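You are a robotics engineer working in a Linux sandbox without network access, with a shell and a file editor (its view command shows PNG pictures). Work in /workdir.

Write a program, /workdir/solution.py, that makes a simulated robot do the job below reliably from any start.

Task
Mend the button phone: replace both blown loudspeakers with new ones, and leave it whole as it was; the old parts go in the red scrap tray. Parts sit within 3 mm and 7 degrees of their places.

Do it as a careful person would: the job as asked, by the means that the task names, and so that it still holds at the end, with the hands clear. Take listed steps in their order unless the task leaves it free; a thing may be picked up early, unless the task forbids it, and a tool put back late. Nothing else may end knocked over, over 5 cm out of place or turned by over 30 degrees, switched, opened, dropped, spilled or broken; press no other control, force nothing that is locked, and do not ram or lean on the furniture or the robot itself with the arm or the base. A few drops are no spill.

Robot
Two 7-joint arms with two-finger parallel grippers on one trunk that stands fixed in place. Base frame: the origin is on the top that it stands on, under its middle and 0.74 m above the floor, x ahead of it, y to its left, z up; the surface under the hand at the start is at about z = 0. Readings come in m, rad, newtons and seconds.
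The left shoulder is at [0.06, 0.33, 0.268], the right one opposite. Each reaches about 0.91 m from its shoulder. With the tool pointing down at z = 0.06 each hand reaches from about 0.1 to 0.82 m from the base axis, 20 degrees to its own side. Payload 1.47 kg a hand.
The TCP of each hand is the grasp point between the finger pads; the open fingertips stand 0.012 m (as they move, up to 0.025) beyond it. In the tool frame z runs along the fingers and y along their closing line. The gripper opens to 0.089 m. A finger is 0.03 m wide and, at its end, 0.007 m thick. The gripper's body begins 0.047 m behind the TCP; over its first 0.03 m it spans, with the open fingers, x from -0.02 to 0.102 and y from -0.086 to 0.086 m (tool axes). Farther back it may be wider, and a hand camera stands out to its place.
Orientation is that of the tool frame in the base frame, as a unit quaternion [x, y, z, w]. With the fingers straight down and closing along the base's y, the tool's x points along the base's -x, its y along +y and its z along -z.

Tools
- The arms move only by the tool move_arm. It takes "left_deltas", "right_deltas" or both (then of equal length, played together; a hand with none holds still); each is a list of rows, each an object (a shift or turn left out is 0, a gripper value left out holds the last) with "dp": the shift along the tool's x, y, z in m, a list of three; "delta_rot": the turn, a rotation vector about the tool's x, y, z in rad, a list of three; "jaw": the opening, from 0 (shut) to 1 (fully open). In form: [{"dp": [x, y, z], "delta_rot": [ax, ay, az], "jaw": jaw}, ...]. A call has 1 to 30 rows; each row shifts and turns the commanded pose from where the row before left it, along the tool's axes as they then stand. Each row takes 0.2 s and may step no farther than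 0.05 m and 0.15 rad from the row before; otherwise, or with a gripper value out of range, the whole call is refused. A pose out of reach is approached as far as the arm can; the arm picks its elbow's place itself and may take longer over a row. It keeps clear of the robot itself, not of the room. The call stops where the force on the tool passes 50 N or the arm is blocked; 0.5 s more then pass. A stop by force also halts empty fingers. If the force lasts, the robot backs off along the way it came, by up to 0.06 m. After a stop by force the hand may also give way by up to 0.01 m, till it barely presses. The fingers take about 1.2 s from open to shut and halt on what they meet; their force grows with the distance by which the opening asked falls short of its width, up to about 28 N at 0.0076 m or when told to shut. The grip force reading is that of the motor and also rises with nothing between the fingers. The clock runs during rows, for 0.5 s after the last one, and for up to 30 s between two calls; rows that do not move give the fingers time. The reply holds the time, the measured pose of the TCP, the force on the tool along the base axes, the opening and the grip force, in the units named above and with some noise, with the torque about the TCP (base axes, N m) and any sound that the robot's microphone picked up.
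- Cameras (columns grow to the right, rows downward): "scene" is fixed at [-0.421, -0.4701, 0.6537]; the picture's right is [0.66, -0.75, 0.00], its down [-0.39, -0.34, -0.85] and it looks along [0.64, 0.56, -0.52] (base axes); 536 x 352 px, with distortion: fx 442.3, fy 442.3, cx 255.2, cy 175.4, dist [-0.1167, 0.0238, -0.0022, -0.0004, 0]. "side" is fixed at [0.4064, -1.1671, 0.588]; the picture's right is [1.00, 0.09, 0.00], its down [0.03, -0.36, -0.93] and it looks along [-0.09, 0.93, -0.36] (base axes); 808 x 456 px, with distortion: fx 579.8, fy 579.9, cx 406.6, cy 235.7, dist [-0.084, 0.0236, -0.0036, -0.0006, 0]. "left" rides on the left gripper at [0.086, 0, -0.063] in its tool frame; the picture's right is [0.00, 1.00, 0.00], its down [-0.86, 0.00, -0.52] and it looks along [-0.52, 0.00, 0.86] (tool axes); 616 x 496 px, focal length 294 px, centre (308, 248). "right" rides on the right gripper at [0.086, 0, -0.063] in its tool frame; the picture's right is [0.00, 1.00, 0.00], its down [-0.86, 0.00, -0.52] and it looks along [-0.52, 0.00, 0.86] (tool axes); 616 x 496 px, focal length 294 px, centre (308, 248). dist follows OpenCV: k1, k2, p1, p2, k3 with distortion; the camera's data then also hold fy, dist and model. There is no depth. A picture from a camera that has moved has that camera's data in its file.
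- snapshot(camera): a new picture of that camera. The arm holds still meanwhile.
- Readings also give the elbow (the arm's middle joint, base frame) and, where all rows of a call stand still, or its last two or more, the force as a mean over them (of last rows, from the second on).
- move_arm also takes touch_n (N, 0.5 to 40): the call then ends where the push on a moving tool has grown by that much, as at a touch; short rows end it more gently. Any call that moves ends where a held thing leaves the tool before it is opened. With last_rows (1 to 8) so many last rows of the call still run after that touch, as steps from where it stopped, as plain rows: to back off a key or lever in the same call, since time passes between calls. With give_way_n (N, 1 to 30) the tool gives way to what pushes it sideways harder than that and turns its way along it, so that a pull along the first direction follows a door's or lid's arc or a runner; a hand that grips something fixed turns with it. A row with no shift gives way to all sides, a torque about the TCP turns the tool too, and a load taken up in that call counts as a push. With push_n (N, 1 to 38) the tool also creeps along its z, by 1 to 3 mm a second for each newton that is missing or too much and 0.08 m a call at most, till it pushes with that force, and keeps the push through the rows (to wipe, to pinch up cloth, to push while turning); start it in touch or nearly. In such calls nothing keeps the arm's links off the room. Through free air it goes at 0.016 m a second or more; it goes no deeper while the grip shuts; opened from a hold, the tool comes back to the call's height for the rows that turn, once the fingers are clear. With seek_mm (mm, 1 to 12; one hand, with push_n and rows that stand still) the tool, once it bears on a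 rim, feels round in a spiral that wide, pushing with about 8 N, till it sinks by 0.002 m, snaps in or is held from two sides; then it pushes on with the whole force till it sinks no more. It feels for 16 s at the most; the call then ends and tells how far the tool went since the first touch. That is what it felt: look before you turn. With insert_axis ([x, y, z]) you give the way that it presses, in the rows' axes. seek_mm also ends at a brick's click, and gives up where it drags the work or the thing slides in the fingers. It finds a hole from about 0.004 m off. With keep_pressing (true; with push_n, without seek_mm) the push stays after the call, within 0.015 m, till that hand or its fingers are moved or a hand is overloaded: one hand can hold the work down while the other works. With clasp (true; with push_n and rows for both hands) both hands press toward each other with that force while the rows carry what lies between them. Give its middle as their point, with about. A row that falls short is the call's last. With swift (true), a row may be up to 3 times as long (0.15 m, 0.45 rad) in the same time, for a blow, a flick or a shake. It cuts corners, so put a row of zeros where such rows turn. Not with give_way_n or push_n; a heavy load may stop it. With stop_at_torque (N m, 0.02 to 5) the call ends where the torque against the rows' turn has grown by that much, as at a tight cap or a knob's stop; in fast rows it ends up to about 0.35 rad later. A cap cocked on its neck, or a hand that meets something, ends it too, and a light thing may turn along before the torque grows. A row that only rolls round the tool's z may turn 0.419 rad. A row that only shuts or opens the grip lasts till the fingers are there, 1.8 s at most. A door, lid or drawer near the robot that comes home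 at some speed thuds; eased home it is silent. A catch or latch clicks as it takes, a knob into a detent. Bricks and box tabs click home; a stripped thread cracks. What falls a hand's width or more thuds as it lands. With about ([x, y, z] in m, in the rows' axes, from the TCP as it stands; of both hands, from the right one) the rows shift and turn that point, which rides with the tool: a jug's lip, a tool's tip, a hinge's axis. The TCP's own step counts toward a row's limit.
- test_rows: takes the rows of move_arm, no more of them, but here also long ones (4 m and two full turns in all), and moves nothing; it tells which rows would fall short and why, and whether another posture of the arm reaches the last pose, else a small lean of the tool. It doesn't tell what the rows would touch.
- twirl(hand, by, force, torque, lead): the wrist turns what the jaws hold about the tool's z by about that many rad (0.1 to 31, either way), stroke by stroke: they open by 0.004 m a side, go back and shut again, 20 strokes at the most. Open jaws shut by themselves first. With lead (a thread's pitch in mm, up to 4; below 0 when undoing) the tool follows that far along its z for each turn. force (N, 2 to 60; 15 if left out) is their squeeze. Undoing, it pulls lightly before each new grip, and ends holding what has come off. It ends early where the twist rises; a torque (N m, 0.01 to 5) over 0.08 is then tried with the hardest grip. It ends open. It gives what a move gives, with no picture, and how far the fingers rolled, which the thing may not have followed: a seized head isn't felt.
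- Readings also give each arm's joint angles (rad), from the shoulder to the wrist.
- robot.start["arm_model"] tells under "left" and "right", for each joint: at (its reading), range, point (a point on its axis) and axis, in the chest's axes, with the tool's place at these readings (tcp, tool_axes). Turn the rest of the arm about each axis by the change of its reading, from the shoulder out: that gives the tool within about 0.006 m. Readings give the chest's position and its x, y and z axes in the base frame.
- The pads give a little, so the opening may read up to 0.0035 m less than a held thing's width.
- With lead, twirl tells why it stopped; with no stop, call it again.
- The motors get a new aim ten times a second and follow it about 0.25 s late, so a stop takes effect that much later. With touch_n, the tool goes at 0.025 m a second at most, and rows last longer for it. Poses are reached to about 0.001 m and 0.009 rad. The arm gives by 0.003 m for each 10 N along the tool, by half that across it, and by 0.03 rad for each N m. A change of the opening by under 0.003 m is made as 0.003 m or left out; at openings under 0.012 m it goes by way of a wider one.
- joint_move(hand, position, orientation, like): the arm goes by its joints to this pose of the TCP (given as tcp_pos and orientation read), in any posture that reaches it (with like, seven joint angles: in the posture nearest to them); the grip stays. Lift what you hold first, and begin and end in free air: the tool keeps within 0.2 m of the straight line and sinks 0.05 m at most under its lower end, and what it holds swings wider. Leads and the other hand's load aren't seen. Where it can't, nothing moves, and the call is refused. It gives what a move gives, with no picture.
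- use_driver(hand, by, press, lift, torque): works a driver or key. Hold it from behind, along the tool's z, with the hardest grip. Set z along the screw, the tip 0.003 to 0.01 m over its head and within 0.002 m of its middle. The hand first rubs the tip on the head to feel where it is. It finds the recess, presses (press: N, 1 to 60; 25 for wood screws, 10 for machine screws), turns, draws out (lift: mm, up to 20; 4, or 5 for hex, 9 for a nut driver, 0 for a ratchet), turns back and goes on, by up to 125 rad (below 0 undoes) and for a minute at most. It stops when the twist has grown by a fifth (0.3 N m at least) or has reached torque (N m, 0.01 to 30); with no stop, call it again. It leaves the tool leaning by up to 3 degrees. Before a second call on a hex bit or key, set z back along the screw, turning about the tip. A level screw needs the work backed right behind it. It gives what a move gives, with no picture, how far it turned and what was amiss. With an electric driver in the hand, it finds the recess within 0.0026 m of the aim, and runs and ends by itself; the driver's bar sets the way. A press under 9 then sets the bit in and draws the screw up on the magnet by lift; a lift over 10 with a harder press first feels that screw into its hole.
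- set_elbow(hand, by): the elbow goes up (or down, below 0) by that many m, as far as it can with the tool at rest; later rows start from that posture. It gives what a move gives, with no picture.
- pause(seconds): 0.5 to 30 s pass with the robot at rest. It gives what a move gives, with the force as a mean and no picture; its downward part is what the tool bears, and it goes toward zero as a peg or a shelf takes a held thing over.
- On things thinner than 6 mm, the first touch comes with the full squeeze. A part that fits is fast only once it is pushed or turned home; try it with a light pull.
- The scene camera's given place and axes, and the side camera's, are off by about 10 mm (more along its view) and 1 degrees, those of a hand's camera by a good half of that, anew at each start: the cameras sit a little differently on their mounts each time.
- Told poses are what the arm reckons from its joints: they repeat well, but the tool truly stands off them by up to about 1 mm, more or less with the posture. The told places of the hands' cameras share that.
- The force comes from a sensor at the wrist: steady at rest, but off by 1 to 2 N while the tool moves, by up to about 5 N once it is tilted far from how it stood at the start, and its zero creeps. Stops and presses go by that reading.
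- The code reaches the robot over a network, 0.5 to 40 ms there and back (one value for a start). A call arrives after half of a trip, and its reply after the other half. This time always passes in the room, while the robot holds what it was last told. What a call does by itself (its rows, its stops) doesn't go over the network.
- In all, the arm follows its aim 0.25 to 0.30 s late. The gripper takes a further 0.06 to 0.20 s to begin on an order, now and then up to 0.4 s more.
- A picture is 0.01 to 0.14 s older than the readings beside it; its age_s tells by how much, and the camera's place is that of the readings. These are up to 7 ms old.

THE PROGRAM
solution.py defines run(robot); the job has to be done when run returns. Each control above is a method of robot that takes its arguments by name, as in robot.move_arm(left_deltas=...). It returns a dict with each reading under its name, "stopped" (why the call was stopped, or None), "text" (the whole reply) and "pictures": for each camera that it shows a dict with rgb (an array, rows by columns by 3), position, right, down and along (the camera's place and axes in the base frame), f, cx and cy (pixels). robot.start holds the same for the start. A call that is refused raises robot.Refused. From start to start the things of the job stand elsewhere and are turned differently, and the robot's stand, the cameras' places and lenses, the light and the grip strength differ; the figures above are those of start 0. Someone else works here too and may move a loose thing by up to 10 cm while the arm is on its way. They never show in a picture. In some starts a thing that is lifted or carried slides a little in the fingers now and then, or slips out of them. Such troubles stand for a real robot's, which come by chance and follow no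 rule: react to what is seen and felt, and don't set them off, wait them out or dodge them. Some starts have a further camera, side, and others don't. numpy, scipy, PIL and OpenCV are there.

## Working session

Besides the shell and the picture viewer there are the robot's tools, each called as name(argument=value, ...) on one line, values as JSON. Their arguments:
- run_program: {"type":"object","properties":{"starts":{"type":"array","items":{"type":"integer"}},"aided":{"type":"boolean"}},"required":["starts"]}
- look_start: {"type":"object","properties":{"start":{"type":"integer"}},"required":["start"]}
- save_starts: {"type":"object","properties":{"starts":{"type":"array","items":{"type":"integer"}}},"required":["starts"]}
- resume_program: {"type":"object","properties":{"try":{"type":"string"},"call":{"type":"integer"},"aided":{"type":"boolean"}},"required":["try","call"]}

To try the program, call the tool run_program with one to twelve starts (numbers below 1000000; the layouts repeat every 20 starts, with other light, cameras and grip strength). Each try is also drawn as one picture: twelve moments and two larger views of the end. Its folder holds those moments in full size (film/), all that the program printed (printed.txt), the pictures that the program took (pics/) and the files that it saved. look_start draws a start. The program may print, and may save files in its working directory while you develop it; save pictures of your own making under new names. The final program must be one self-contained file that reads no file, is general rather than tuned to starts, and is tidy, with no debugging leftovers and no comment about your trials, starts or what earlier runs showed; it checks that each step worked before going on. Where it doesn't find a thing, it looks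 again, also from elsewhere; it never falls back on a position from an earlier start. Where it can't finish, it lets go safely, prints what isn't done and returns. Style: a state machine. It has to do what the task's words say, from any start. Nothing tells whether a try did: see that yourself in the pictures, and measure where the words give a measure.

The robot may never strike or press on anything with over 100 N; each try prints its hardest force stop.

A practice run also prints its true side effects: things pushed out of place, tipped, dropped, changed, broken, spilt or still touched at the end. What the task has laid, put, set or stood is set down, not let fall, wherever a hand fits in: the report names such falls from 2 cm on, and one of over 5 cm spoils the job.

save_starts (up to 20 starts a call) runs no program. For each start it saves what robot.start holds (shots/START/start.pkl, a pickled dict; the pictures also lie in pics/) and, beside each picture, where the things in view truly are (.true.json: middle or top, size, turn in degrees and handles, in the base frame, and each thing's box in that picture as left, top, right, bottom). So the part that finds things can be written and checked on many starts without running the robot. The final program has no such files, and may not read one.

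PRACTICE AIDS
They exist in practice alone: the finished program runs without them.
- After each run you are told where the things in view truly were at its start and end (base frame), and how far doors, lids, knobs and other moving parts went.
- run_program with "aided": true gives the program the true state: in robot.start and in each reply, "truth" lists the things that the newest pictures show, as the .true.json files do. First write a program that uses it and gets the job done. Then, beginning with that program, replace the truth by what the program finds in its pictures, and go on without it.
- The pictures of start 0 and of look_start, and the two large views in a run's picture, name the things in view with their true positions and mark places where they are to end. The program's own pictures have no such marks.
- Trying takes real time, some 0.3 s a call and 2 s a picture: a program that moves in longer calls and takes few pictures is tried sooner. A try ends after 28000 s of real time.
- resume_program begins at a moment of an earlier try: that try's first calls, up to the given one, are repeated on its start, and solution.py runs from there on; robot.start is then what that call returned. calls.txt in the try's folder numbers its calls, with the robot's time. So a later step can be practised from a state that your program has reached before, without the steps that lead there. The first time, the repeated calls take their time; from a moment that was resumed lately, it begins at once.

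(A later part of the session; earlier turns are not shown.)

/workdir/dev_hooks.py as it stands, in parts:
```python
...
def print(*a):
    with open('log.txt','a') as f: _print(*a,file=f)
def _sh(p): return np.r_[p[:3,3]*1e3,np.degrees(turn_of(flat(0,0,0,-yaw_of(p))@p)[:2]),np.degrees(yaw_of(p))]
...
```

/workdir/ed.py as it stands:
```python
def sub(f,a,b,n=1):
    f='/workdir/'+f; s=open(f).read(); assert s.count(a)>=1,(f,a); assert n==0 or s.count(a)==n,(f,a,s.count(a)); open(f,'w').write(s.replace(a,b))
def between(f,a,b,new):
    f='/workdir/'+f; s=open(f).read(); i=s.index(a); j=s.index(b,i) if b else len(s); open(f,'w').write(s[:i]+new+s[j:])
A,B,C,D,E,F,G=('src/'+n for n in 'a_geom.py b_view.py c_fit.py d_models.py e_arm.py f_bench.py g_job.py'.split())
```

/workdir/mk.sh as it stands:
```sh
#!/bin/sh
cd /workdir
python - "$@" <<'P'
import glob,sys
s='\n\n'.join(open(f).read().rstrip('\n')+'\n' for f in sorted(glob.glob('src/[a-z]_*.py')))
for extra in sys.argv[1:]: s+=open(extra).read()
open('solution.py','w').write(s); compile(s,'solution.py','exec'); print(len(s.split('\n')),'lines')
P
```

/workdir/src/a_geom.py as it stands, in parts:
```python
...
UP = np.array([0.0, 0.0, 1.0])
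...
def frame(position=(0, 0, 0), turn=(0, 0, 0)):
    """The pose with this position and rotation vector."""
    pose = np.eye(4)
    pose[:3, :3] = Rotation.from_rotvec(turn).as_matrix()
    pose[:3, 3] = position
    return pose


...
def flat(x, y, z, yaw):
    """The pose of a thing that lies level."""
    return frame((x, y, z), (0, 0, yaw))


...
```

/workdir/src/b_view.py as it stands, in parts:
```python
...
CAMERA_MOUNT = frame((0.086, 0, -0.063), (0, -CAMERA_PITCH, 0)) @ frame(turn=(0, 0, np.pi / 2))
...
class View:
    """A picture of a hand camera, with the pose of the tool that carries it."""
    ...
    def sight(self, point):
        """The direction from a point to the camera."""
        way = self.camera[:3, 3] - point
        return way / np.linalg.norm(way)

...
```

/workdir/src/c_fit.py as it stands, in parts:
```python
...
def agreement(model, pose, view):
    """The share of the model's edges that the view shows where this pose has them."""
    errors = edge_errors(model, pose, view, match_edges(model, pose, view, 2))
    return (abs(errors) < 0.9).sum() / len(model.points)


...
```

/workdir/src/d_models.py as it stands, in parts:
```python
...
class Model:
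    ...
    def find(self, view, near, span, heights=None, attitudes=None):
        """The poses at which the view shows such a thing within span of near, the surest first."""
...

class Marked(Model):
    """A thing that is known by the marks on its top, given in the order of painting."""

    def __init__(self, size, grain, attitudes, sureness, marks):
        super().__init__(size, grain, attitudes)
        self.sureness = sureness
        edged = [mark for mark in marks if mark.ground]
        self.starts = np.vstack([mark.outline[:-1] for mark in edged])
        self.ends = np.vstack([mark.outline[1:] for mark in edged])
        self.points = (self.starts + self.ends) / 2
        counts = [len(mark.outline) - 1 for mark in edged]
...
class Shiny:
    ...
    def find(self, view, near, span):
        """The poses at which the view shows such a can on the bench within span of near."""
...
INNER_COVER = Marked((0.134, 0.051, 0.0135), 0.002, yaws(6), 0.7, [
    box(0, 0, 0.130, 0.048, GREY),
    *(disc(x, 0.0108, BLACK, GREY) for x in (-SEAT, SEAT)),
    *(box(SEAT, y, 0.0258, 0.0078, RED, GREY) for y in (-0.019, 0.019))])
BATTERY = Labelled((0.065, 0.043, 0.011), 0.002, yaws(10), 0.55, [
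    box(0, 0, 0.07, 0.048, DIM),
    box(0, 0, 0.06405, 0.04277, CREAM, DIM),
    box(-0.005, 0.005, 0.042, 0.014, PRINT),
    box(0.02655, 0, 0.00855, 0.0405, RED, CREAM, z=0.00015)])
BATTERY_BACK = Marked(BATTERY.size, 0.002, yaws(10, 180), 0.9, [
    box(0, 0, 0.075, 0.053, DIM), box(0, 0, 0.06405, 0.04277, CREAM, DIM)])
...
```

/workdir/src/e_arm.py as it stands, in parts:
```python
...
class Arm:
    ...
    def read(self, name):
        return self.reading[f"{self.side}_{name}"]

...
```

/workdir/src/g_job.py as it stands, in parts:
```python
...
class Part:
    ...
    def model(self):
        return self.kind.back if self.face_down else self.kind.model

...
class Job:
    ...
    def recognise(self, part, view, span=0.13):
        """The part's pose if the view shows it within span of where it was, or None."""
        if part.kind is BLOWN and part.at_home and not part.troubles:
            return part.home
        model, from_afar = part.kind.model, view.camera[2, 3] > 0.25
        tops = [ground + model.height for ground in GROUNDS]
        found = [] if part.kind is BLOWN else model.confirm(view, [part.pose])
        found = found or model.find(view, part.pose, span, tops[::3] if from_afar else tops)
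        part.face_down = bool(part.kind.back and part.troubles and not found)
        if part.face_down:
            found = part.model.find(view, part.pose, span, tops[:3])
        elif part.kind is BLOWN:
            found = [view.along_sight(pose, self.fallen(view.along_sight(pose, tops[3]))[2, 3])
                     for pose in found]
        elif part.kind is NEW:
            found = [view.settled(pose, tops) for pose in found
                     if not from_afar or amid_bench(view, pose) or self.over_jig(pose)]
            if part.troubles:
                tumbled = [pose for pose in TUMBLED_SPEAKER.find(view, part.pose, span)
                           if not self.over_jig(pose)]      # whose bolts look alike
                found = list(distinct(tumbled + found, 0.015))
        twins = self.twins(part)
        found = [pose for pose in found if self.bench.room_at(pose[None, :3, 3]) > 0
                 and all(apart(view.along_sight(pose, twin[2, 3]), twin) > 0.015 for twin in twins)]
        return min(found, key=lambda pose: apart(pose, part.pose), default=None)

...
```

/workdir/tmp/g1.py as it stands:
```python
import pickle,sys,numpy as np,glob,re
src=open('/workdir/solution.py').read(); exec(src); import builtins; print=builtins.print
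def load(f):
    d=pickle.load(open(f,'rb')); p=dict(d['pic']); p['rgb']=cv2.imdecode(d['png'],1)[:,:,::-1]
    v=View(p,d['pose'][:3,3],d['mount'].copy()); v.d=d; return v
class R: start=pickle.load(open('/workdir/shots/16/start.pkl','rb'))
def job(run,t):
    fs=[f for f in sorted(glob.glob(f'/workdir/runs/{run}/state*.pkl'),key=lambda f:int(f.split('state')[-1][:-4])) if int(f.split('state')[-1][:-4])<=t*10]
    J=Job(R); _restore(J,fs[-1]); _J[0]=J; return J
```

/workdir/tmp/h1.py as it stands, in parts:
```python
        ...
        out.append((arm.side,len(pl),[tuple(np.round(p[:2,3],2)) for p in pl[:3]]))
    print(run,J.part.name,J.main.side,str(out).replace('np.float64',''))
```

run_program(starts=[1000,1001,1002,1003,1004,1005,1006,1007,1008,1009])

```text
start 1000: the program ran to its end; ended at 288 s after 240 calls; force stops 0; side effects: none; picture: runs/048_start1000/film.png
truly, at the start (base frame, m): new loudspeaker middle [0.077, -0.058, 0.005], turned 178.0 degrees; new loudspeaker middle [0.397, 0.078, 0.005], turned 174.0 degrees; button phone body middle [0.275, 0.16, 0.024], turned -90.0 degrees; green back cover middle [0.275, 0.16, 0.038], turned -90.0 degrees; red scrap tray top [0.275, -0.225, 0.004], turned -90.0 degrees; spares board middle [0.275, -0.06, 0.004], turned -90.0 degrees; red scrap tray middle [0.275, -0.225, 0.013], turned -90.0 degrees; button phone leaflet middle [0.638, 0.102, 0.133], turned -96.0 degrees
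truly, at the end (base frame, m): new loudspeaker middle [0.275, 0.111, 0.033], turned 118.0 degrees; new loudspeaker middle [0.275, 0.209, 0.033], turned -174.0 degrees; button phone body middle [0.275, 0.16, 0.024], turned -90.0 degrees; green back cover middle [0.275, 0.16, 0.038], turned -90.0 degrees; blown loudspeaker middle [0.268, -0.23, 0.009], turned -90.0 degrees; blown loudspeaker middle [0.271, -0.193, 0.009], turned -99.0 degrees; red scrap tray top [0.275, -0.225, 0.004], turned -90.0 degrees; spares board middle [0.275, -0.06, 0.004], turned -90.0 degrees; button phone leaflet middle [0.638, 0.102, 0.133], turned -96.0 degrees; mug middle [0.69, -0.46, 0.048], turned 50.0 degrees
done: lay aside the back cover
done: lay aside the battery
done: lay aside the inner cover
done: scrap the blown loudspeaker
done: scrap the blown loudspeaker
done: fit the new loudspeaker
done: fit the new loudspeaker
done: fit the inner cover
done: fit the battery
done: fit the back cover

start 1001: the program ran to its end; ended at 311 s after 236 calls; force stops 0; side effects: none; picture: runs/048_start1001/film.png
truly, at the start (base frame, m): new loudspeaker middle [0.368, 0.085, 0.005], turned 137.0 degrees; new loudspeaker middle [0.327, -0.031, 0.013], turned 176.0 degrees; button phone body middle [0.275, 0.16, 0.024], turned -90.0 degrees; green back cover middle [0.275, 0.16, 0.038], turned -90.0 degrees; red scrap tray top [0.275, -0.225, 0.004], turned -90.0 degrees; button phone leaflet middle [0.525, 0.102, 0.133], turned -94.0 degrees; spares board middle [0.273, -0.059, 0.004], turned -105.0 degrees; red scrap tray middle [0.275, -0.225, 0.013], turned -90.0 degrees
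truly, at the end (base frame, m): new loudspeaker middle [0.275, 0.209, 0.033], turned -133.0 degrees; new loudspeaker middle [0.275, 0.11, 0.033], turned -91.0 degrees; button phone body middle [0.275, 0.16, 0.024], turned -90.0 degrees; green back cover middle [0.275, 0.16, 0.038], turned -90.0 degrees; blown loudspeaker middle [0.269, -0.233, 0.009], turned -90.0 degrees; blown loudspeaker middle [0.272, -0.192, 0.009], turned -90.0 degrees; red scrap tray top [0.275, -0.225, 0.004], turned -90.0 degrees; button phone leaflet middle [0.525, 0.102, 0.133], turned -94.0 degrees; spares board middle [0.273, -0.059, 0.004], turned -105.0 degrees
done: lay aside the back cover
done: lay aside the battery
done: lay aside the inner cover
done: scrap the blown loudspeaker
done: scrap the blown loudspeaker
done: fit the new loudspeaker
done: fit the new loudspeaker
done: fit the inner cover
done: fit the battery
done: fit the back cover

start 1002: the program ran to its end; ended at 332 s after 259 calls; force stops 0; side effects: none; picture: runs/048_start1002/film.png
truly, at the start (base frame, m): new loudspeaker middle [0.177, 0.205, 0.005], turned -161.0 degrees; new loudspeaker middle [0.337, 0.189, 0.005], turned -98.0 degrees; button phone body middle [0.275, 0.16, 0.024], turned -90.0 degrees; green back cover middle [0.275, 0.16, 0.038], turned -90.0 degrees; red scrap tray top [0.275, -0.225, 0.004], turned -90.0 degrees; button phone leaflet middle [0.507, 0.29, 0.133], turned -86.0 degrees; spares board middle [0.275, -0.06, 0.004], turned -90.0 degrees; red scrap tray middle [0.275, -0.225, 0.013], turned -90.0 degrees
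truly, at the end (base frame, m): new loudspeaker middle [0.275, 0.208, 0.033], turned -13.0 degrees; button phone body middle [0.275, 0.16, 0.024], turned -90.0 degrees; green back cover middle [0.275, 0.16, 0.038], turned -90.0 degrees; red scrap tray top [0.275, -0.225, 0.004], turned -90.0 degrees; button phone leaflet middle [0.507, 0.29, 0.133], turned -86.0 degrees; spares board middle [0.275, -0.06, 0.004], turned -90.0 degrees
done: lay aside the back cover
done: lay aside the battery
done: lay aside the inner cover
done: scrap the blown loudspeaker
done: scrap the blown loudspeaker
trouble: the new loudspeaker sits badly between the fingers
done: lay aside the new loudspeaker
done: fit the new loudspeaker
done: fit the new loudspeaker
done: fit the inner cover
done: fit the battery
done: fit the back cover

start 1003: the program ran to its end; ended at 383 s after 288 calls; force stops 0; side effects: none; picture: runs/048_start1003/film.png
truly, at the start (base frame, m): new loudspeaker middle [0.119, -0.209, 0.005], turned 42.0 degrees; new loudspeaker middle [0.332, -0.394, 0.005], turned -124.0 degrees; button phone body middle [0.223, -0.117, 0.024], turned -45.0 degrees; green back cover middle [0.223, -0.117, 0.038], turned -45.0 degrees; red scrap tray top [0.495, -0.389, 0.004], turned -45.0 degrees; button phone leaflet middle [0.413, -0.024, 0.133], turned -42.0 degrees; red scrap tray middle [0.495, -0.389, 0.013], turned -45.0 degrees; spares board middle [0.378, -0.272, 0.004], turned -45.0 degrees
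truly, at the end (base frame, m): new loudspeaker middle [0.257, -0.152, 0.033], turned -85.0 degrees; new loudspeaker middle [0.188, -0.083, 0.033], turned 104.0 degrees; button phone body middle [0.223, -0.117, 0.024], turned -45.0 degrees; green back cover middle [0.223, -0.117, 0.038], turned -45.0 degrees; blown loudspeaker middle [0.494, -0.398, 0.009], turned 135.0 degrees; blown loudspeaker middle [0.469, -0.372, 0.009], turned -45.0 degrees; red scrap tray top [0.495, -0.389, 0.004], turned -45.0 degrees; button phone leaflet middle [0.413, -0.024, 0.133], turned -42.0 degrees; spares board middle [0.378, -0.272, 0.004], turned -45.0 degrees
done: lay aside the back cover
done: lay aside the battery
done: lay aside the inner cover
done: scrap the blown loudspeaker
done: scrap the blown loudspeaker
trouble: the right hand did not arrive
trouble: the new loudspeaker sits badly between the fingers
done: lay aside the new loudspeaker
done: fit the new loudspeaker
done: fit the new loudspeaker
done: fit the inner cover
done: fit the battery
done: fit the back cover

start 1004: the program ran to its end; ended at 303 s after 244 calls; force stops 0; side effects: none; picture: runs/048_start1004/film.png
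truly, at the start (base frame, m): new loudspeaker middle [0.44, -0.016, 0.005], turned -156.0 degrees; new loudspeaker middle [0.207, -0.018, 0.013], turned -41.0 degrees; button phone body middle [0.275, 0.16, 0.024], turned -90.0 degrees; green back cover middle [0.275, 0.16, 0.038], turned -90.0 degrees; red scrap tray top [0.275, -0.225, 0.004], turned -90.0 degrees; button phone leaflet middle [0.547, 0.257, 0.133], turned -88.0 degrees; spares board middle [0.2, -0.068, 0.004], turned -82.0 degrees; red scrap tray middle [0.275, -0.225, 0.013], turned -90.0 degrees
truly, at the end (base frame, m): new loudspeaker middle [0.275, 0.208, 0.033], turned -156.0 degrees; new loudspeaker middle [0.275, 0.112, 0.033], turned -34.0 degrees; button phone body middle [0.275, 0.16, 0.024], turned -90.0 degrees; green back cover middle [0.275, 0.16, 0.038], turned -90.0 degrees; blown loudspeaker middle [0.267, -0.232, 0.009], turned -104.0 degrees; blown loudspeaker middle [0.267, -0.194, 0.009], turned -91.0 degrees; red scrap tray top [0.275, -0.225, 0.004], turned -90.0 degrees; button phone leaflet middle [0.547, 0.257, 0.133], turned -88.0 degrees; spares board middle [0.2, -0.068, 0.004], turned -82.0 degrees; mug middle [0.69, -0.46, 0.048], turned 50.0 degrees
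done: lay aside the back cover
done: lay aside the battery
done: lay aside the inner cover
done: scrap the blown loudspeaker
done: scrap the blown loudspeaker
done: fit the new loudspeaker
done: fit the new loudspeaker
done: fit the inner cover
done: fit the battery
done: fit the back cover

start 1005: the program ran to its end; ended at 1410 s after 578 calls; force stops 0; side effects: none; picture: runs/048_start1005/film.png
truly, at the start (base frame, m): new loudspeaker middle [0.403, 0.01, 0.011], turned -7.0 degrees; new loudspeaker middle [0.294, -0.106, 0.013], turned -173.0 degrees; button phone body middle [0.275, 0.16, 0.024], turned -90.0 degrees; green back cover middle [0.275, 0.16, 0.038], turned -90.0 degrees; red scrap tray top [0.275, -0.225, 0.004], turned -90.0 degrees; spares board middle [0.348, -0.052, 0.004], turned -105.0 degrees; button phone leaflet middle [0.644, 0.233, 0.133], turned -91.0 degrees; red scrap tray middle [0.275, -0.225, 0.013], turned -90.0 degrees
truly, at the end (base frame, m): new loudspeaker middle [0.275, 0.208, 0.033], turned -138.0 degrees; new loudspeaker middle [0.275, 0.111, 0.033], turned -122.0 degrees; thick phone battery middle [0.376, 0.16, 0.006], turned -90.0 degrees; button phone body middle [0.275, 0.16, 0.024], turned -90.0 degrees; grey inner cover middle [0.318, 0.186, 0.024], turned -90.0 degrees; green back cover middle [0.176, 0.14, 0.008], turned -90.0 degrees; blown loudspeaker middle [0.268, -0.23, 0.009], turned -91.0 degrees; blown loudspeaker middle [0.268, -0.194, 0.009], turned -90.0 degrees; red scrap tray top [0.275, -0.225, 0.004], turned -90.0 degrees; button phone leaflet middle [0.644, 0.233, 0.133], turned -91.0 degrees; spares board middle [0.348, -0.052, 0.004], turned -105.0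 degrees; mug middle [0.69, -0.46, 0.048], turned 50.0 degrees
done: lay aside the back cover
done: lay aside the battery
done: lay aside the inner cover
done: scrap the blown loudspeaker
done: scrap the blown loudspeaker
done: fit the new loudspeaker
trouble: the new loudspeaker sits badly between the fingers
done: lay aside the new loudspeaker
done: fit the new loudspeaker
trouble: stopped in row 9 (left hand): the held thing left the tool; the commanded pose is now the measured one
trouble: the inner cover is not to be seen
trouble: the inner cover is not to be seen
trouble: the inner cover is not to be seen
trouble: the inner cover is not to be seen
trouble: the inner cover is not to be seen
trouble: the inner cover is not to be seen
trouble: the inner cover is not to be seen
trouble: the inner cover is not to be seen
trouble: the inner cover is not to be seen
trouble: the inner cover is not to be seen
trouble: the inner cover is not to be seen
NOT DONE: lay aside the inner cover
NOT DONE: check the new loudspeaker
NOT DONE: check the new loudspeaker
NOT DONE: fit the inner cover
NOT DONE: fit the battery
NOT DONE: fit the back cover

start 1006: the program ran to its end; ended at 416 s after 345 calls; force stops 1, the hardest at 50 N; side effects: none; picture: runs/048_start1006/film.png
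truly, at the start (base frame, m): new loudspeaker middle [0.226, 0.001, 0.009], turned 69.0 degrees; new loudspeaker middle [0.39, 0.193, 0.005], turned -27.0 degrees; button phone body middle [0.275, 0.16, 0.024], turned -90.0 degrees; green back cover middle [0.275, 0.16, 0.038], turned -90.0 degrees; red scrap tray top [0.275, -0.225, 0.004], turned -90.0 degrees; button phone leaflet middle [0.563, 0.054, 0.133], turned -97.0 degrees; red scrap tray middle [0.275, -0.225, 0.013], turned -90.0 degrees; spares board middle [0.161, -0.053, 0.004], turned -117.0 degrees
truly, at the end (base frame, m): new loudspeaker middle [0.275, 0.209, 0.033], turned -71.0 degrees; new loudspeaker middle [0.275, 0.111, 0.033], turned -39.0 degrees; thick phone battery middle [0.326, 0.226, 0.016], turned -89.0 degrees; button phone body middle [0.275, 0.16, 0.024], turned -90.0 degrees; grey inner cover middle [0.275, 0.16, 0.035], turned -90.0 degrees; green back cover middle [0.176, 0.141, 0.008], turned -90.0 degrees; blown loudspeaker middle [0.269, -0.23, 0.009], turned -90.0 degrees; blown loudspeaker middle [0.269, -0.193, 0.009], turned -90.0 degrees; red scrap tray top [0.275, -0.225, 0.004], turned -90.0 degrees; button phone leaflet middle [0.563, 0.054, 0.133], turned -97.0 degrees; spares board middle [0.161, -0.054, 0.004], turned -117.0 degrees
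done: lay aside the back cover
done: lay aside the battery
done: lay aside the inner cover
done: scrap the blown loudspeaker
done: scrap the blown loudspeaker
done: fit the new loudspeaker
trouble: the fingers missed the new loudspeaker
trouble: the fingers missed the new loudspeaker
trouble: the fingers missed the new loudspeaker
done: fit the new loudspeaker
done: fit the inner cover
trouble: stopped in row 6 (left hand): the held thing left the tool; the commanded pose is now the measured one
trouble: the fingers met something beside the battery
trouble: the fingers met something beside the battery
trouble: the fingers met something beside the battery
trouble: the fingers met something beside the battery
trouble: the fingers met something beside the battery
trouble: the fingers met something beside the battery
trouble: the fingers met something beside the battery
trouble: the fingers met something beside the battery
trouble: the fingers met something beside the battery
trouble: the fingers met something beside the battery
trouble: the fingers met something beside the battery
NOT DONE: lay aside the battery
NOT DONE: fit the battery
NOT DONE: fit the back cover

start 1007: the program ran to its end; ended at 290 s after 236 calls; force stops 0; side effects: none; picture: runs/048_start1007/film.png
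truly, at the start (base frame, m): new loudspeaker middle [0.102, 0.138, 0.005], turned -169.0 degrees; new loudspeaker middle [0.192, 0.139, 0.005], turned -70.0 degrees; button phone body middle [0.275, 0.16, 0.024], turned -90.0 degrees; green back cover middle [0.275, 0.16, 0.038], turned -90.0 degrees; red scrap tray top [0.275, -0.225, 0.004], turned -90.0 degrees; button phone leaflet middle [0.616, 0.135, 0.133], turned -100.0 degrees; spares board middle [0.275, -0.06, 0.004], turned -90.0 degrees; red scrap tray middle [0.275, -0.225, 0.013], turned -90.0 degrees
truly, at the end (base frame, m): new loudspeaker middle [0.275, 0.209, 0.033], turned -124.0 degrees; new loudspeaker middle [0.275, 0.111, 0.033], turned -146.0 degrees; button phone body middle [0.275, 0.16, 0.024], turned -90.0 degrees; green back cover middle [0.275, 0.16, 0.038], turned -90.0 degrees; blown loudspeaker middle [0.269, -0.23, 0.009], turned -90.0 degrees; blown loudspeaker middle [0.269, -0.192, 0.009], turned -90.0 degrees; red scrap tray top [0.275, -0.225, 0.004], turned -90.0 degrees; spares board middle [0.275, -0.06, 0.004], turned -90.0 degrees; button phone leaflet middle [0.616, 0.135, 0.133], turned -100.0 degrees; mug middle [0.69, -0.46, 0.048], turned 50.0 degrees
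done: lay aside the back cover
done: lay aside the battery
done: lay aside the inner cover
done: scrap the blown loudspeaker
done: scrap the blown loudspeaker
done: fit the new loudspeaker
done: fit the new loudspeaker
done: fit the inner cover
done: fit the battery
done: fit the back cover

start 1008: the program ran to its end; ended at 337 s after 254 calls; force stops 0; side effects: none; picture: runs/048_start1008/film.png
truly, at the start (base frame, m): new loudspeaker middle [0.175, 0.051, 0.013], turned -42.0 degrees; new loudspeaker middle [0.117, -0.017, 0.01], turned 176.0 degrees; button phone body middle [0.275, 0.16, 0.024], turned -90.0 degrees; green back cover middle [0.275, 0.16, 0.038], turned -90.0 degrees; red scrap tray top [0.275, -0.225, 0.004], turned -90.0 degrees; button phone leaflet middle [0.597, 0.113, 0.133], turned -88.0 degrees; spares board middle [0.185, -0.014, 0.004], turned -53.0 degrees; red scrap tray middle [0.275, -0.225, 0.013], turned -90.0 degrees
truly, at the end (base frame, m): new loudspeaker middle [0.275, 0.112, 0.033], turned 11.0 degrees; new loudspeaker middle [0.275, 0.209, 0.033], turned 69.0 degrees; button phone body middle [0.275, 0.16, 0.024], turned -90.0 degrees; green back cover middle [0.275, 0.16, 0.038], turned -90.0 degrees; red scrap tray top [0.275, -0.225, 0.004], turned -90.0 degrees; spares board middle [0.185, -0.014, 0.004], turned -53.0 degrees; button phone leaflet middle [0.597, 0.113, 0.133], turned -88.0 degrees; mug middle [0.69, -0.46, 0.048], turned 50.0 degrees
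done: lay aside the back cover
done: lay aside the battery
done: lay aside the inner cover
done: scrap the blown loudspeaker
done: scrap the blown loudspeaker
done: fit the new loudspeaker
trouble: the new loudspeaker sits badly between the fingers
done: lay aside the new loudspeaker
done: fit the new loudspeaker
done: fit the inner cover
done: fit the battery
done: fit the back cover

start 1009: the program ran to its end; ended at 317 s after 254 calls; force stops 0; side effects: none; picture: runs/048_start1009/film.png
truly, at the start (base frame, m): new loudspeaker middle [0.153, 0.15, 0.005], turned -142.0 degrees; new loudspeaker middle [0.187, -0.095, 0.013], turned -140.0 degrees; button phone body middle [0.275, 0.16, 0.024], turned -90.0 degrees; green back cover middle [0.275, 0.16, 0.038], turned -90.0 degrees; red scrap tray top [0.275, -0.225, 0.004], turned -90.0 degrees; button phone leaflet middle [0.548, 0.24, 0.133], turned -73.0 degrees; red scrap tray middle [0.275, -0.225, 0.013], turned -90.0 degrees; spares board middle [0.175, -0.025, 0.004], turned -99.0 degrees
truly, at the end (base frame, m): new loudspeaker middle [0.275, 0.208, 0.033], turned -57.0 degrees; new loudspeaker middle [0.275, 0.111, 0.033], turned -142.0 degrees; button phone body middle [0.275, 0.16, 0.024], turned -90.0 degrees; green back cover middle [0.275, 0.16, 0.038], turned -90.0 degrees; blown loudspeaker middle [0.267, -0.232, 0.009], turned -90.0 degrees; blown loudspeaker middle [0.267, -0.192, 0.009], turned -90.0 degrees; red scrap tray top [0.275, -0.225, 0.004], turned -90.0 degrees; spares board middle [0.175, -0.025, 0.004], turned -99.0 degrees; button phone leaflet middle [0.548, 0.24, 0.133], turned -73.0 degrees
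done: lay aside the back cover
done: lay aside the battery
done: lay aside the inner cover
done: scrap the blown loudspeaker
done: scrap the blown loudspeaker
done: fit the new loudspeaker
trouble: the left hand did not arrive
trouble: the left hand did not arrive
done: fit the new loudspeaker
done: fit the inner cover
done: fit the battery
done: fit the back cover
```

```bash
cd /workdir && ls runs/048_start1005/pics | grep -c png; ls runs/048_start1005/pics | grep png | sed -n '30,44p' | tr '\n' ' '; echo; ls runs/048_start1006/pics | grep png | tail -18 | tr '\n' ' '; ls runs/048_start1005/film | tr '\n' ' '
```

```text
147
180_left.png 185_left.png 188_left.png 200_left.png 210_left.png 219_left.png 236_left.png 240_left.png 251_left.png 255_left.png 258_left.png 262_left.png 265_left.png 269_left.png 272_left.png 
243_left.png 246_left.png 255_left.png 266_left.png 271_left.png 274_left.png 286_left.png 289_left.png 297_left.png 306_left.png 316_left.png 325_left.png 335_left.png 344_left.png 354_left.png 363_left.png 373_left.png 382_left.png 00_0s.png 01_45s.png 02_91s.png 03_132s.png 04_213s.png 05_300s.png 06_481s.png 07_678s.png 08_844s.png 09_993s.png 10_1236s.png 11_1410s.png 
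```

View /workdir/runs/048_start1006/film.png

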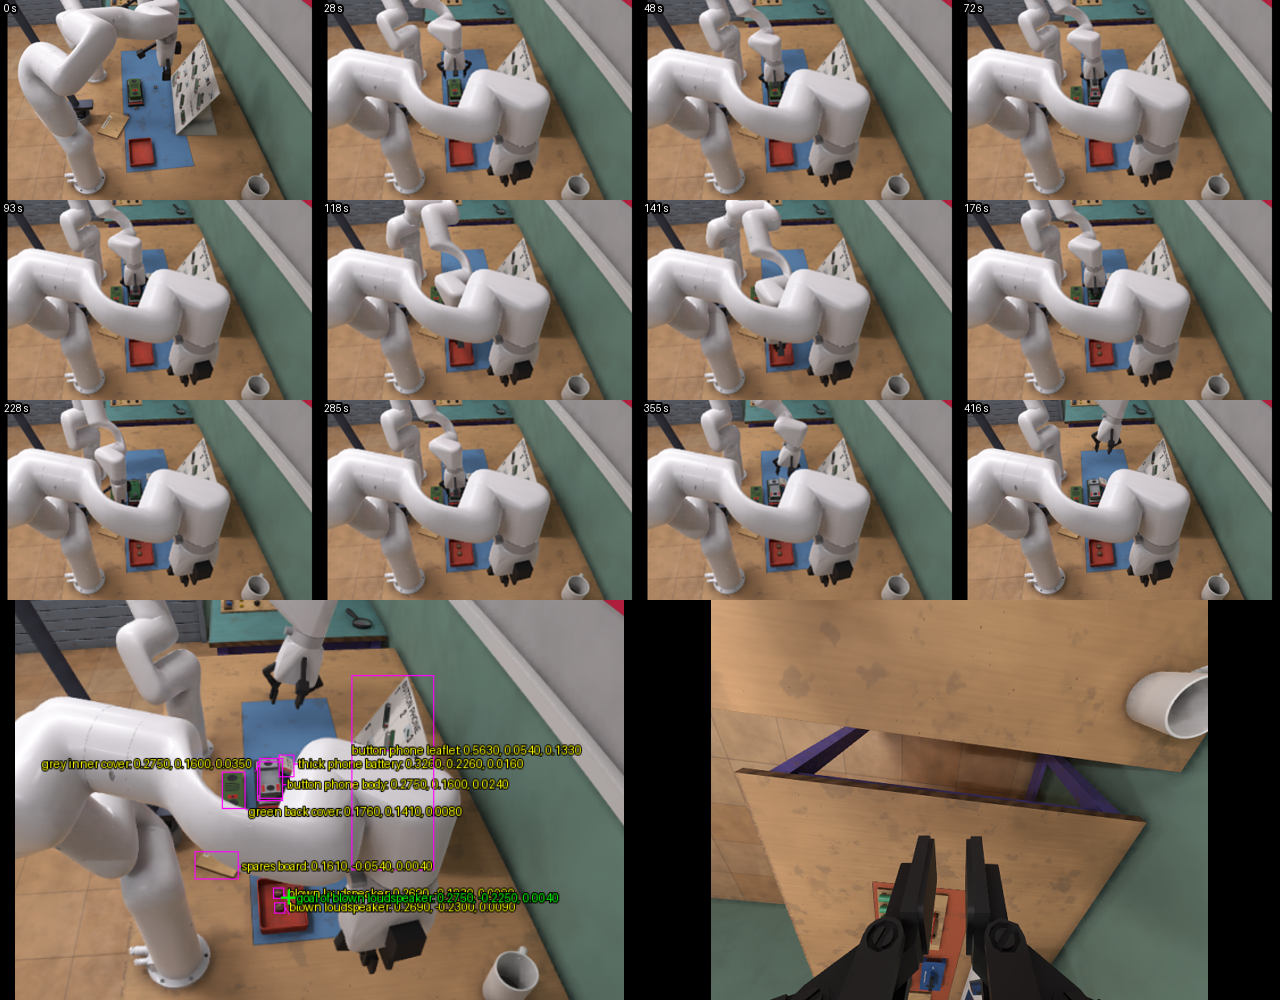

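```bash
cd /workdir && python - <<'P'
import cv2,numpy as np
fs=['048_start1006/pics/286_left','048_start1006/pics/289_left','048_start1006/pics/382_left','048_start1005/pics/251_left','048_start1005/pics/255_left','048_start1005/pics/262_left']
ims=[cv2.imread(f'runs/{f}.png') for f in fs]
cv2.imwrite('tmp/a.png',cv2.resize(np.vstack([np.hstack(ims[:3]),np.hstack(ims[3:])]),None,fx=0.72,fy=0.72,interpolation=cv2.INTER_AREA))
P
sed -n '280,300p' runs/048_start1006/calls.txt | tr '\n' ';'; echo; sed -n '243,256p' runs/048_start1005/calls.txt | tr '\n' ';'; cat runs/048_start1006/pics/286_left.json | head -c 600
```

```text
280 342.5 s move_arm;281 343.6 s move_arm;282 344.6 s move_arm;283 346.5 s move_arm;284 347.7 s joint_move;285 347.7 s test_rows;286 351.3 s move_arm;287 351.3 s snapshot;288 351.4 s test_rows;289 352.5 s move_arm;290 353.7 s move_arm;291 354.6 s move_arm;292 356.6 s move_arm;293 357.8 s joint_move;294 357.8 s test_rows;295 361.3 s move_arm;296 361.4 s snapshot;297 361.4 s test_rows;298 362.6 s move_arm;299 363.7 s move_arm;300 364.7 s move_arm;
243 357.2 s snapshot;244 366.0 s move_arm;245 368.1 s joint_move;246 368.1 s snapshot;247 377.6 s move_arm;248 377.7 s test_rows;249 383.2 s move_arm;250 383.3 s snapshot;251 386.0 s test_rows;252 387.4 s move_arm;253 387.4 s snapshot;254 395.6 s test_rows;255 397.1 s move_arm;256 397.2 s snapshot;{"position": [0.3041, 0.1076, 0.1724], "right": [-1.0, 0.0015, 0.0066], "down": [0.0047, 0.8568, 0.5156], "along": [-0.0049, 0.5157, -0.8568], "f": 293.5, "cx": 308.0, "cy": 248.0, "age_s": 0.035}
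```

View /workdir/tmp/a.png

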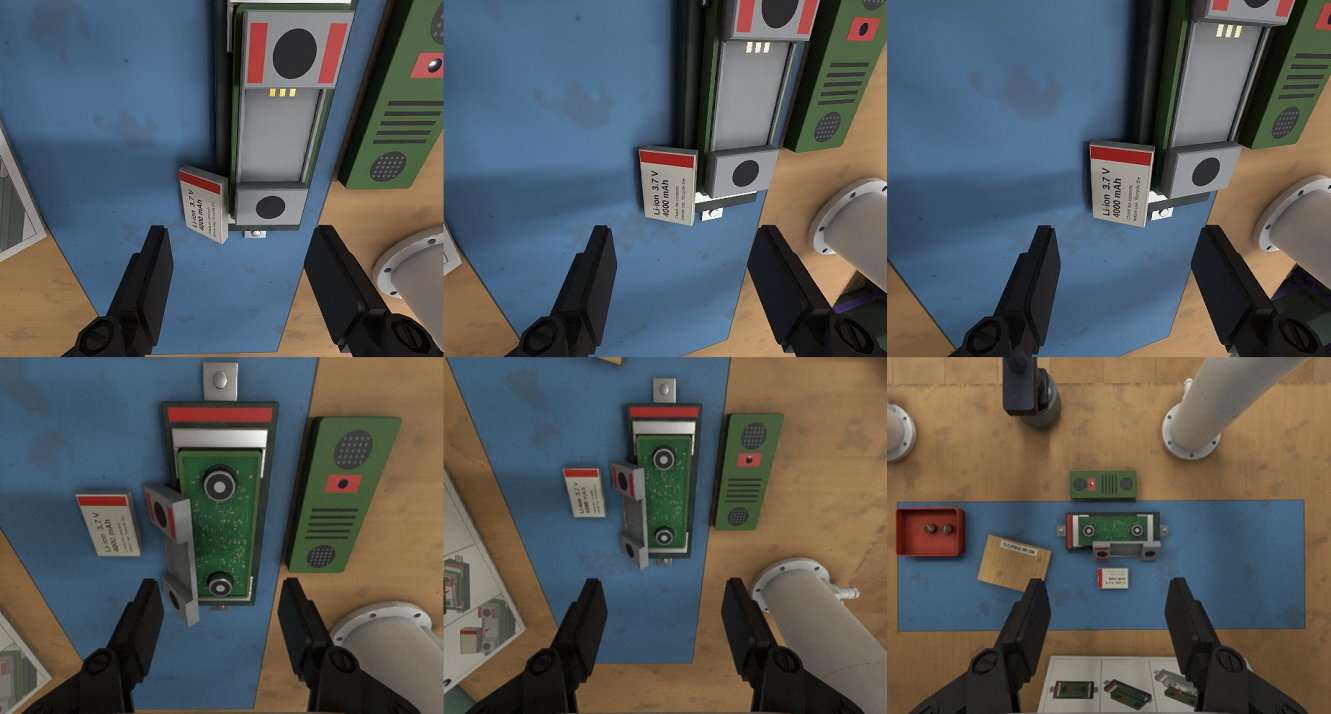

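```bash
cd /workdir && python - <<'P'
from ed import *
sub(D,'''        found = []
        for attitude in attitudes:
            axes = attitude[:3, :2].T * (1, 1, 0) * self.grain
''','''        sight, found = UP if self.round else view.sight(centre), []
        for attitude in (attitude for attitude in attitudes if attitude[:3, 2] @ sight > 0.3):
            axes = (attitude[:3, :2].T - np.outer(attitude[2, :2], sight / sight[2])) * self.grain
''')
sub(D,'''

class Marked(Model):''','''
    def find_leaning(self, view, near):
        """The same for a thing that stands on a long edge and leans on something."""
        for roll in (0.6, -0.6, 1.0, -1.0):
            top = self.width / 2 * np.sin(abs(roll)) + self.height * np.cos(roll)
            attitudes = [attitude @ frame(turn=(roll, 0, 0)) for attitude in self.attitudes]
            found = self.find(view, near, 0.09, [top], attitudes)
            if found:
                return found
        return []


class Marked(Model):''')
P
./mk.sh dev_hooks.py; cat > tmp/h5.py <<'P'
exec(open('/workdir/tmp/g1.py').read())
import json,time
def pic(f):
    d=json.load(open(f+'.json')); d['rgb']=cv2.imread(f+'.png')[:,:,::-1]
    ax=np.column_stack([d[n] for n in('right','down','along')]); Rm=ax@CAMERA_MOUNT[:3,:3].T
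    return View(d,np.array(d['position'])-Rm@CAMERA_MOUNT[:3,3],CAMERA_MOUNT.copy())
def t(name,v,model,near):
    t0=time.time(); r=model.find_leaning(v,flat(*near,0.02,0))
    print(name,f'{time.time()-t0:.1f}s',[(_sh(p),round(agreement(model,p,v),2)) for p in r])
if __name__=='__main__':
  for n in (236,240,251,255,258,262,265,269,272):
    t(n,pic(f'/workdir/runs/048_start1005/pics/{n}_left'),INNER_COVER,(0.31,0.17))
  for n in (286,289): t(n,pic(f'/workdir/runs/048_start1006/pics/{n}_left'),BATTERY,(0.31,0.21))
  for n in (16,17,18,19,20,21,22): t(n,load(f'/workdir/runs/045_start98/v{n:03d}.pkl'),INNER_COVER,(0.3,0.2))
  for n in (17,18,19,20): t(n,load(f'/workdir/runs/029_start43/v{n:03d}.pkl'),INNER_COVER,(0.07,-0.04))
  for n in (15,16,17): t(n,load(f'/workdir/runs/036_start116/v{n:03d}.pkl'),BATTERY_BACK,load(f'/workdir/runs/036_start116/v015.pkl').d['ppose'][:2,3])
P
python tmp/h5.py | sed -e 's/array(//g; s/  */ /g; s/np.float64//g'
```

```text
1932 lines
236 1.2s [([381. , 190.9, 6.4, -0.5, 0.6, 89.9]), (0.75))]
240 2.2s []
251 2.5s []
255 1.5s [([324.9, 97.9, 20.3, 50.2, 0.2, 90.6]), (0.77))]
258 1.2s [([325.2, 195.9, 19.6, -50.3, 0.1, -89.8]), (1.0))]
262 0.5s [([326.6, 184.5, 14.3, 60.6, -2.1, -89.9]), (0.88))]
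265 0.8s [([325.8, 189.1, 7. , -49.9, -1.5, -90.3]), (0.83))]
269 0.7s [([325.1, 186.2, 4.1, 31.3, 22. , -93.6]), (0.87))]
272 0.8s [([323.5, 191.8, -4.7, 22.7, 46.1, -99. ]), (0.8))]
286 2.4s [([320.7, 223. , 30.2, -33.6, -0.3, -89. ]), (0.95))]
289 1.2s [([298.4, 244. , -1.6, 30.3, 25.1, -98.2]), (0.55))]
16 3.3s []
17 3.0s []
18 1.6s [([278. , 228.8, 28.4, -42.4, 0.3, -90.1]), (1.0))]
19 0.7s [([279.3, 229.3, 19.8, 33.3, 9.3, -90.6]), (0.81))]
20 1.8s [([276.7, 231. , 26.3, -42.4, 0.3, -90.1]), (0.99))]
21 0.6s [([272.3, 237.6, 5. , -4.7, 29. , -99.6]), (0.8))]
22 2.5s [([278.7, 229.3, 28.9, -42.6, -0. , -89.9]), (1.0))]
17 2.7s []
18 3.3s []
19 3.1s []
20 1.0s [([ 68.1, -31.9, 29.4, 57.9, -0.1, 58.5]), (1.0))]
15 2.1s []
16 0.6s [([206.7, -79.7, 28.1, 23.7, 3.1, 94.1]), (0.97))]
17 0.8s [([206. , -76.1, 18.7, 23.7, -0.4, 93.1]), (0.98))]
```

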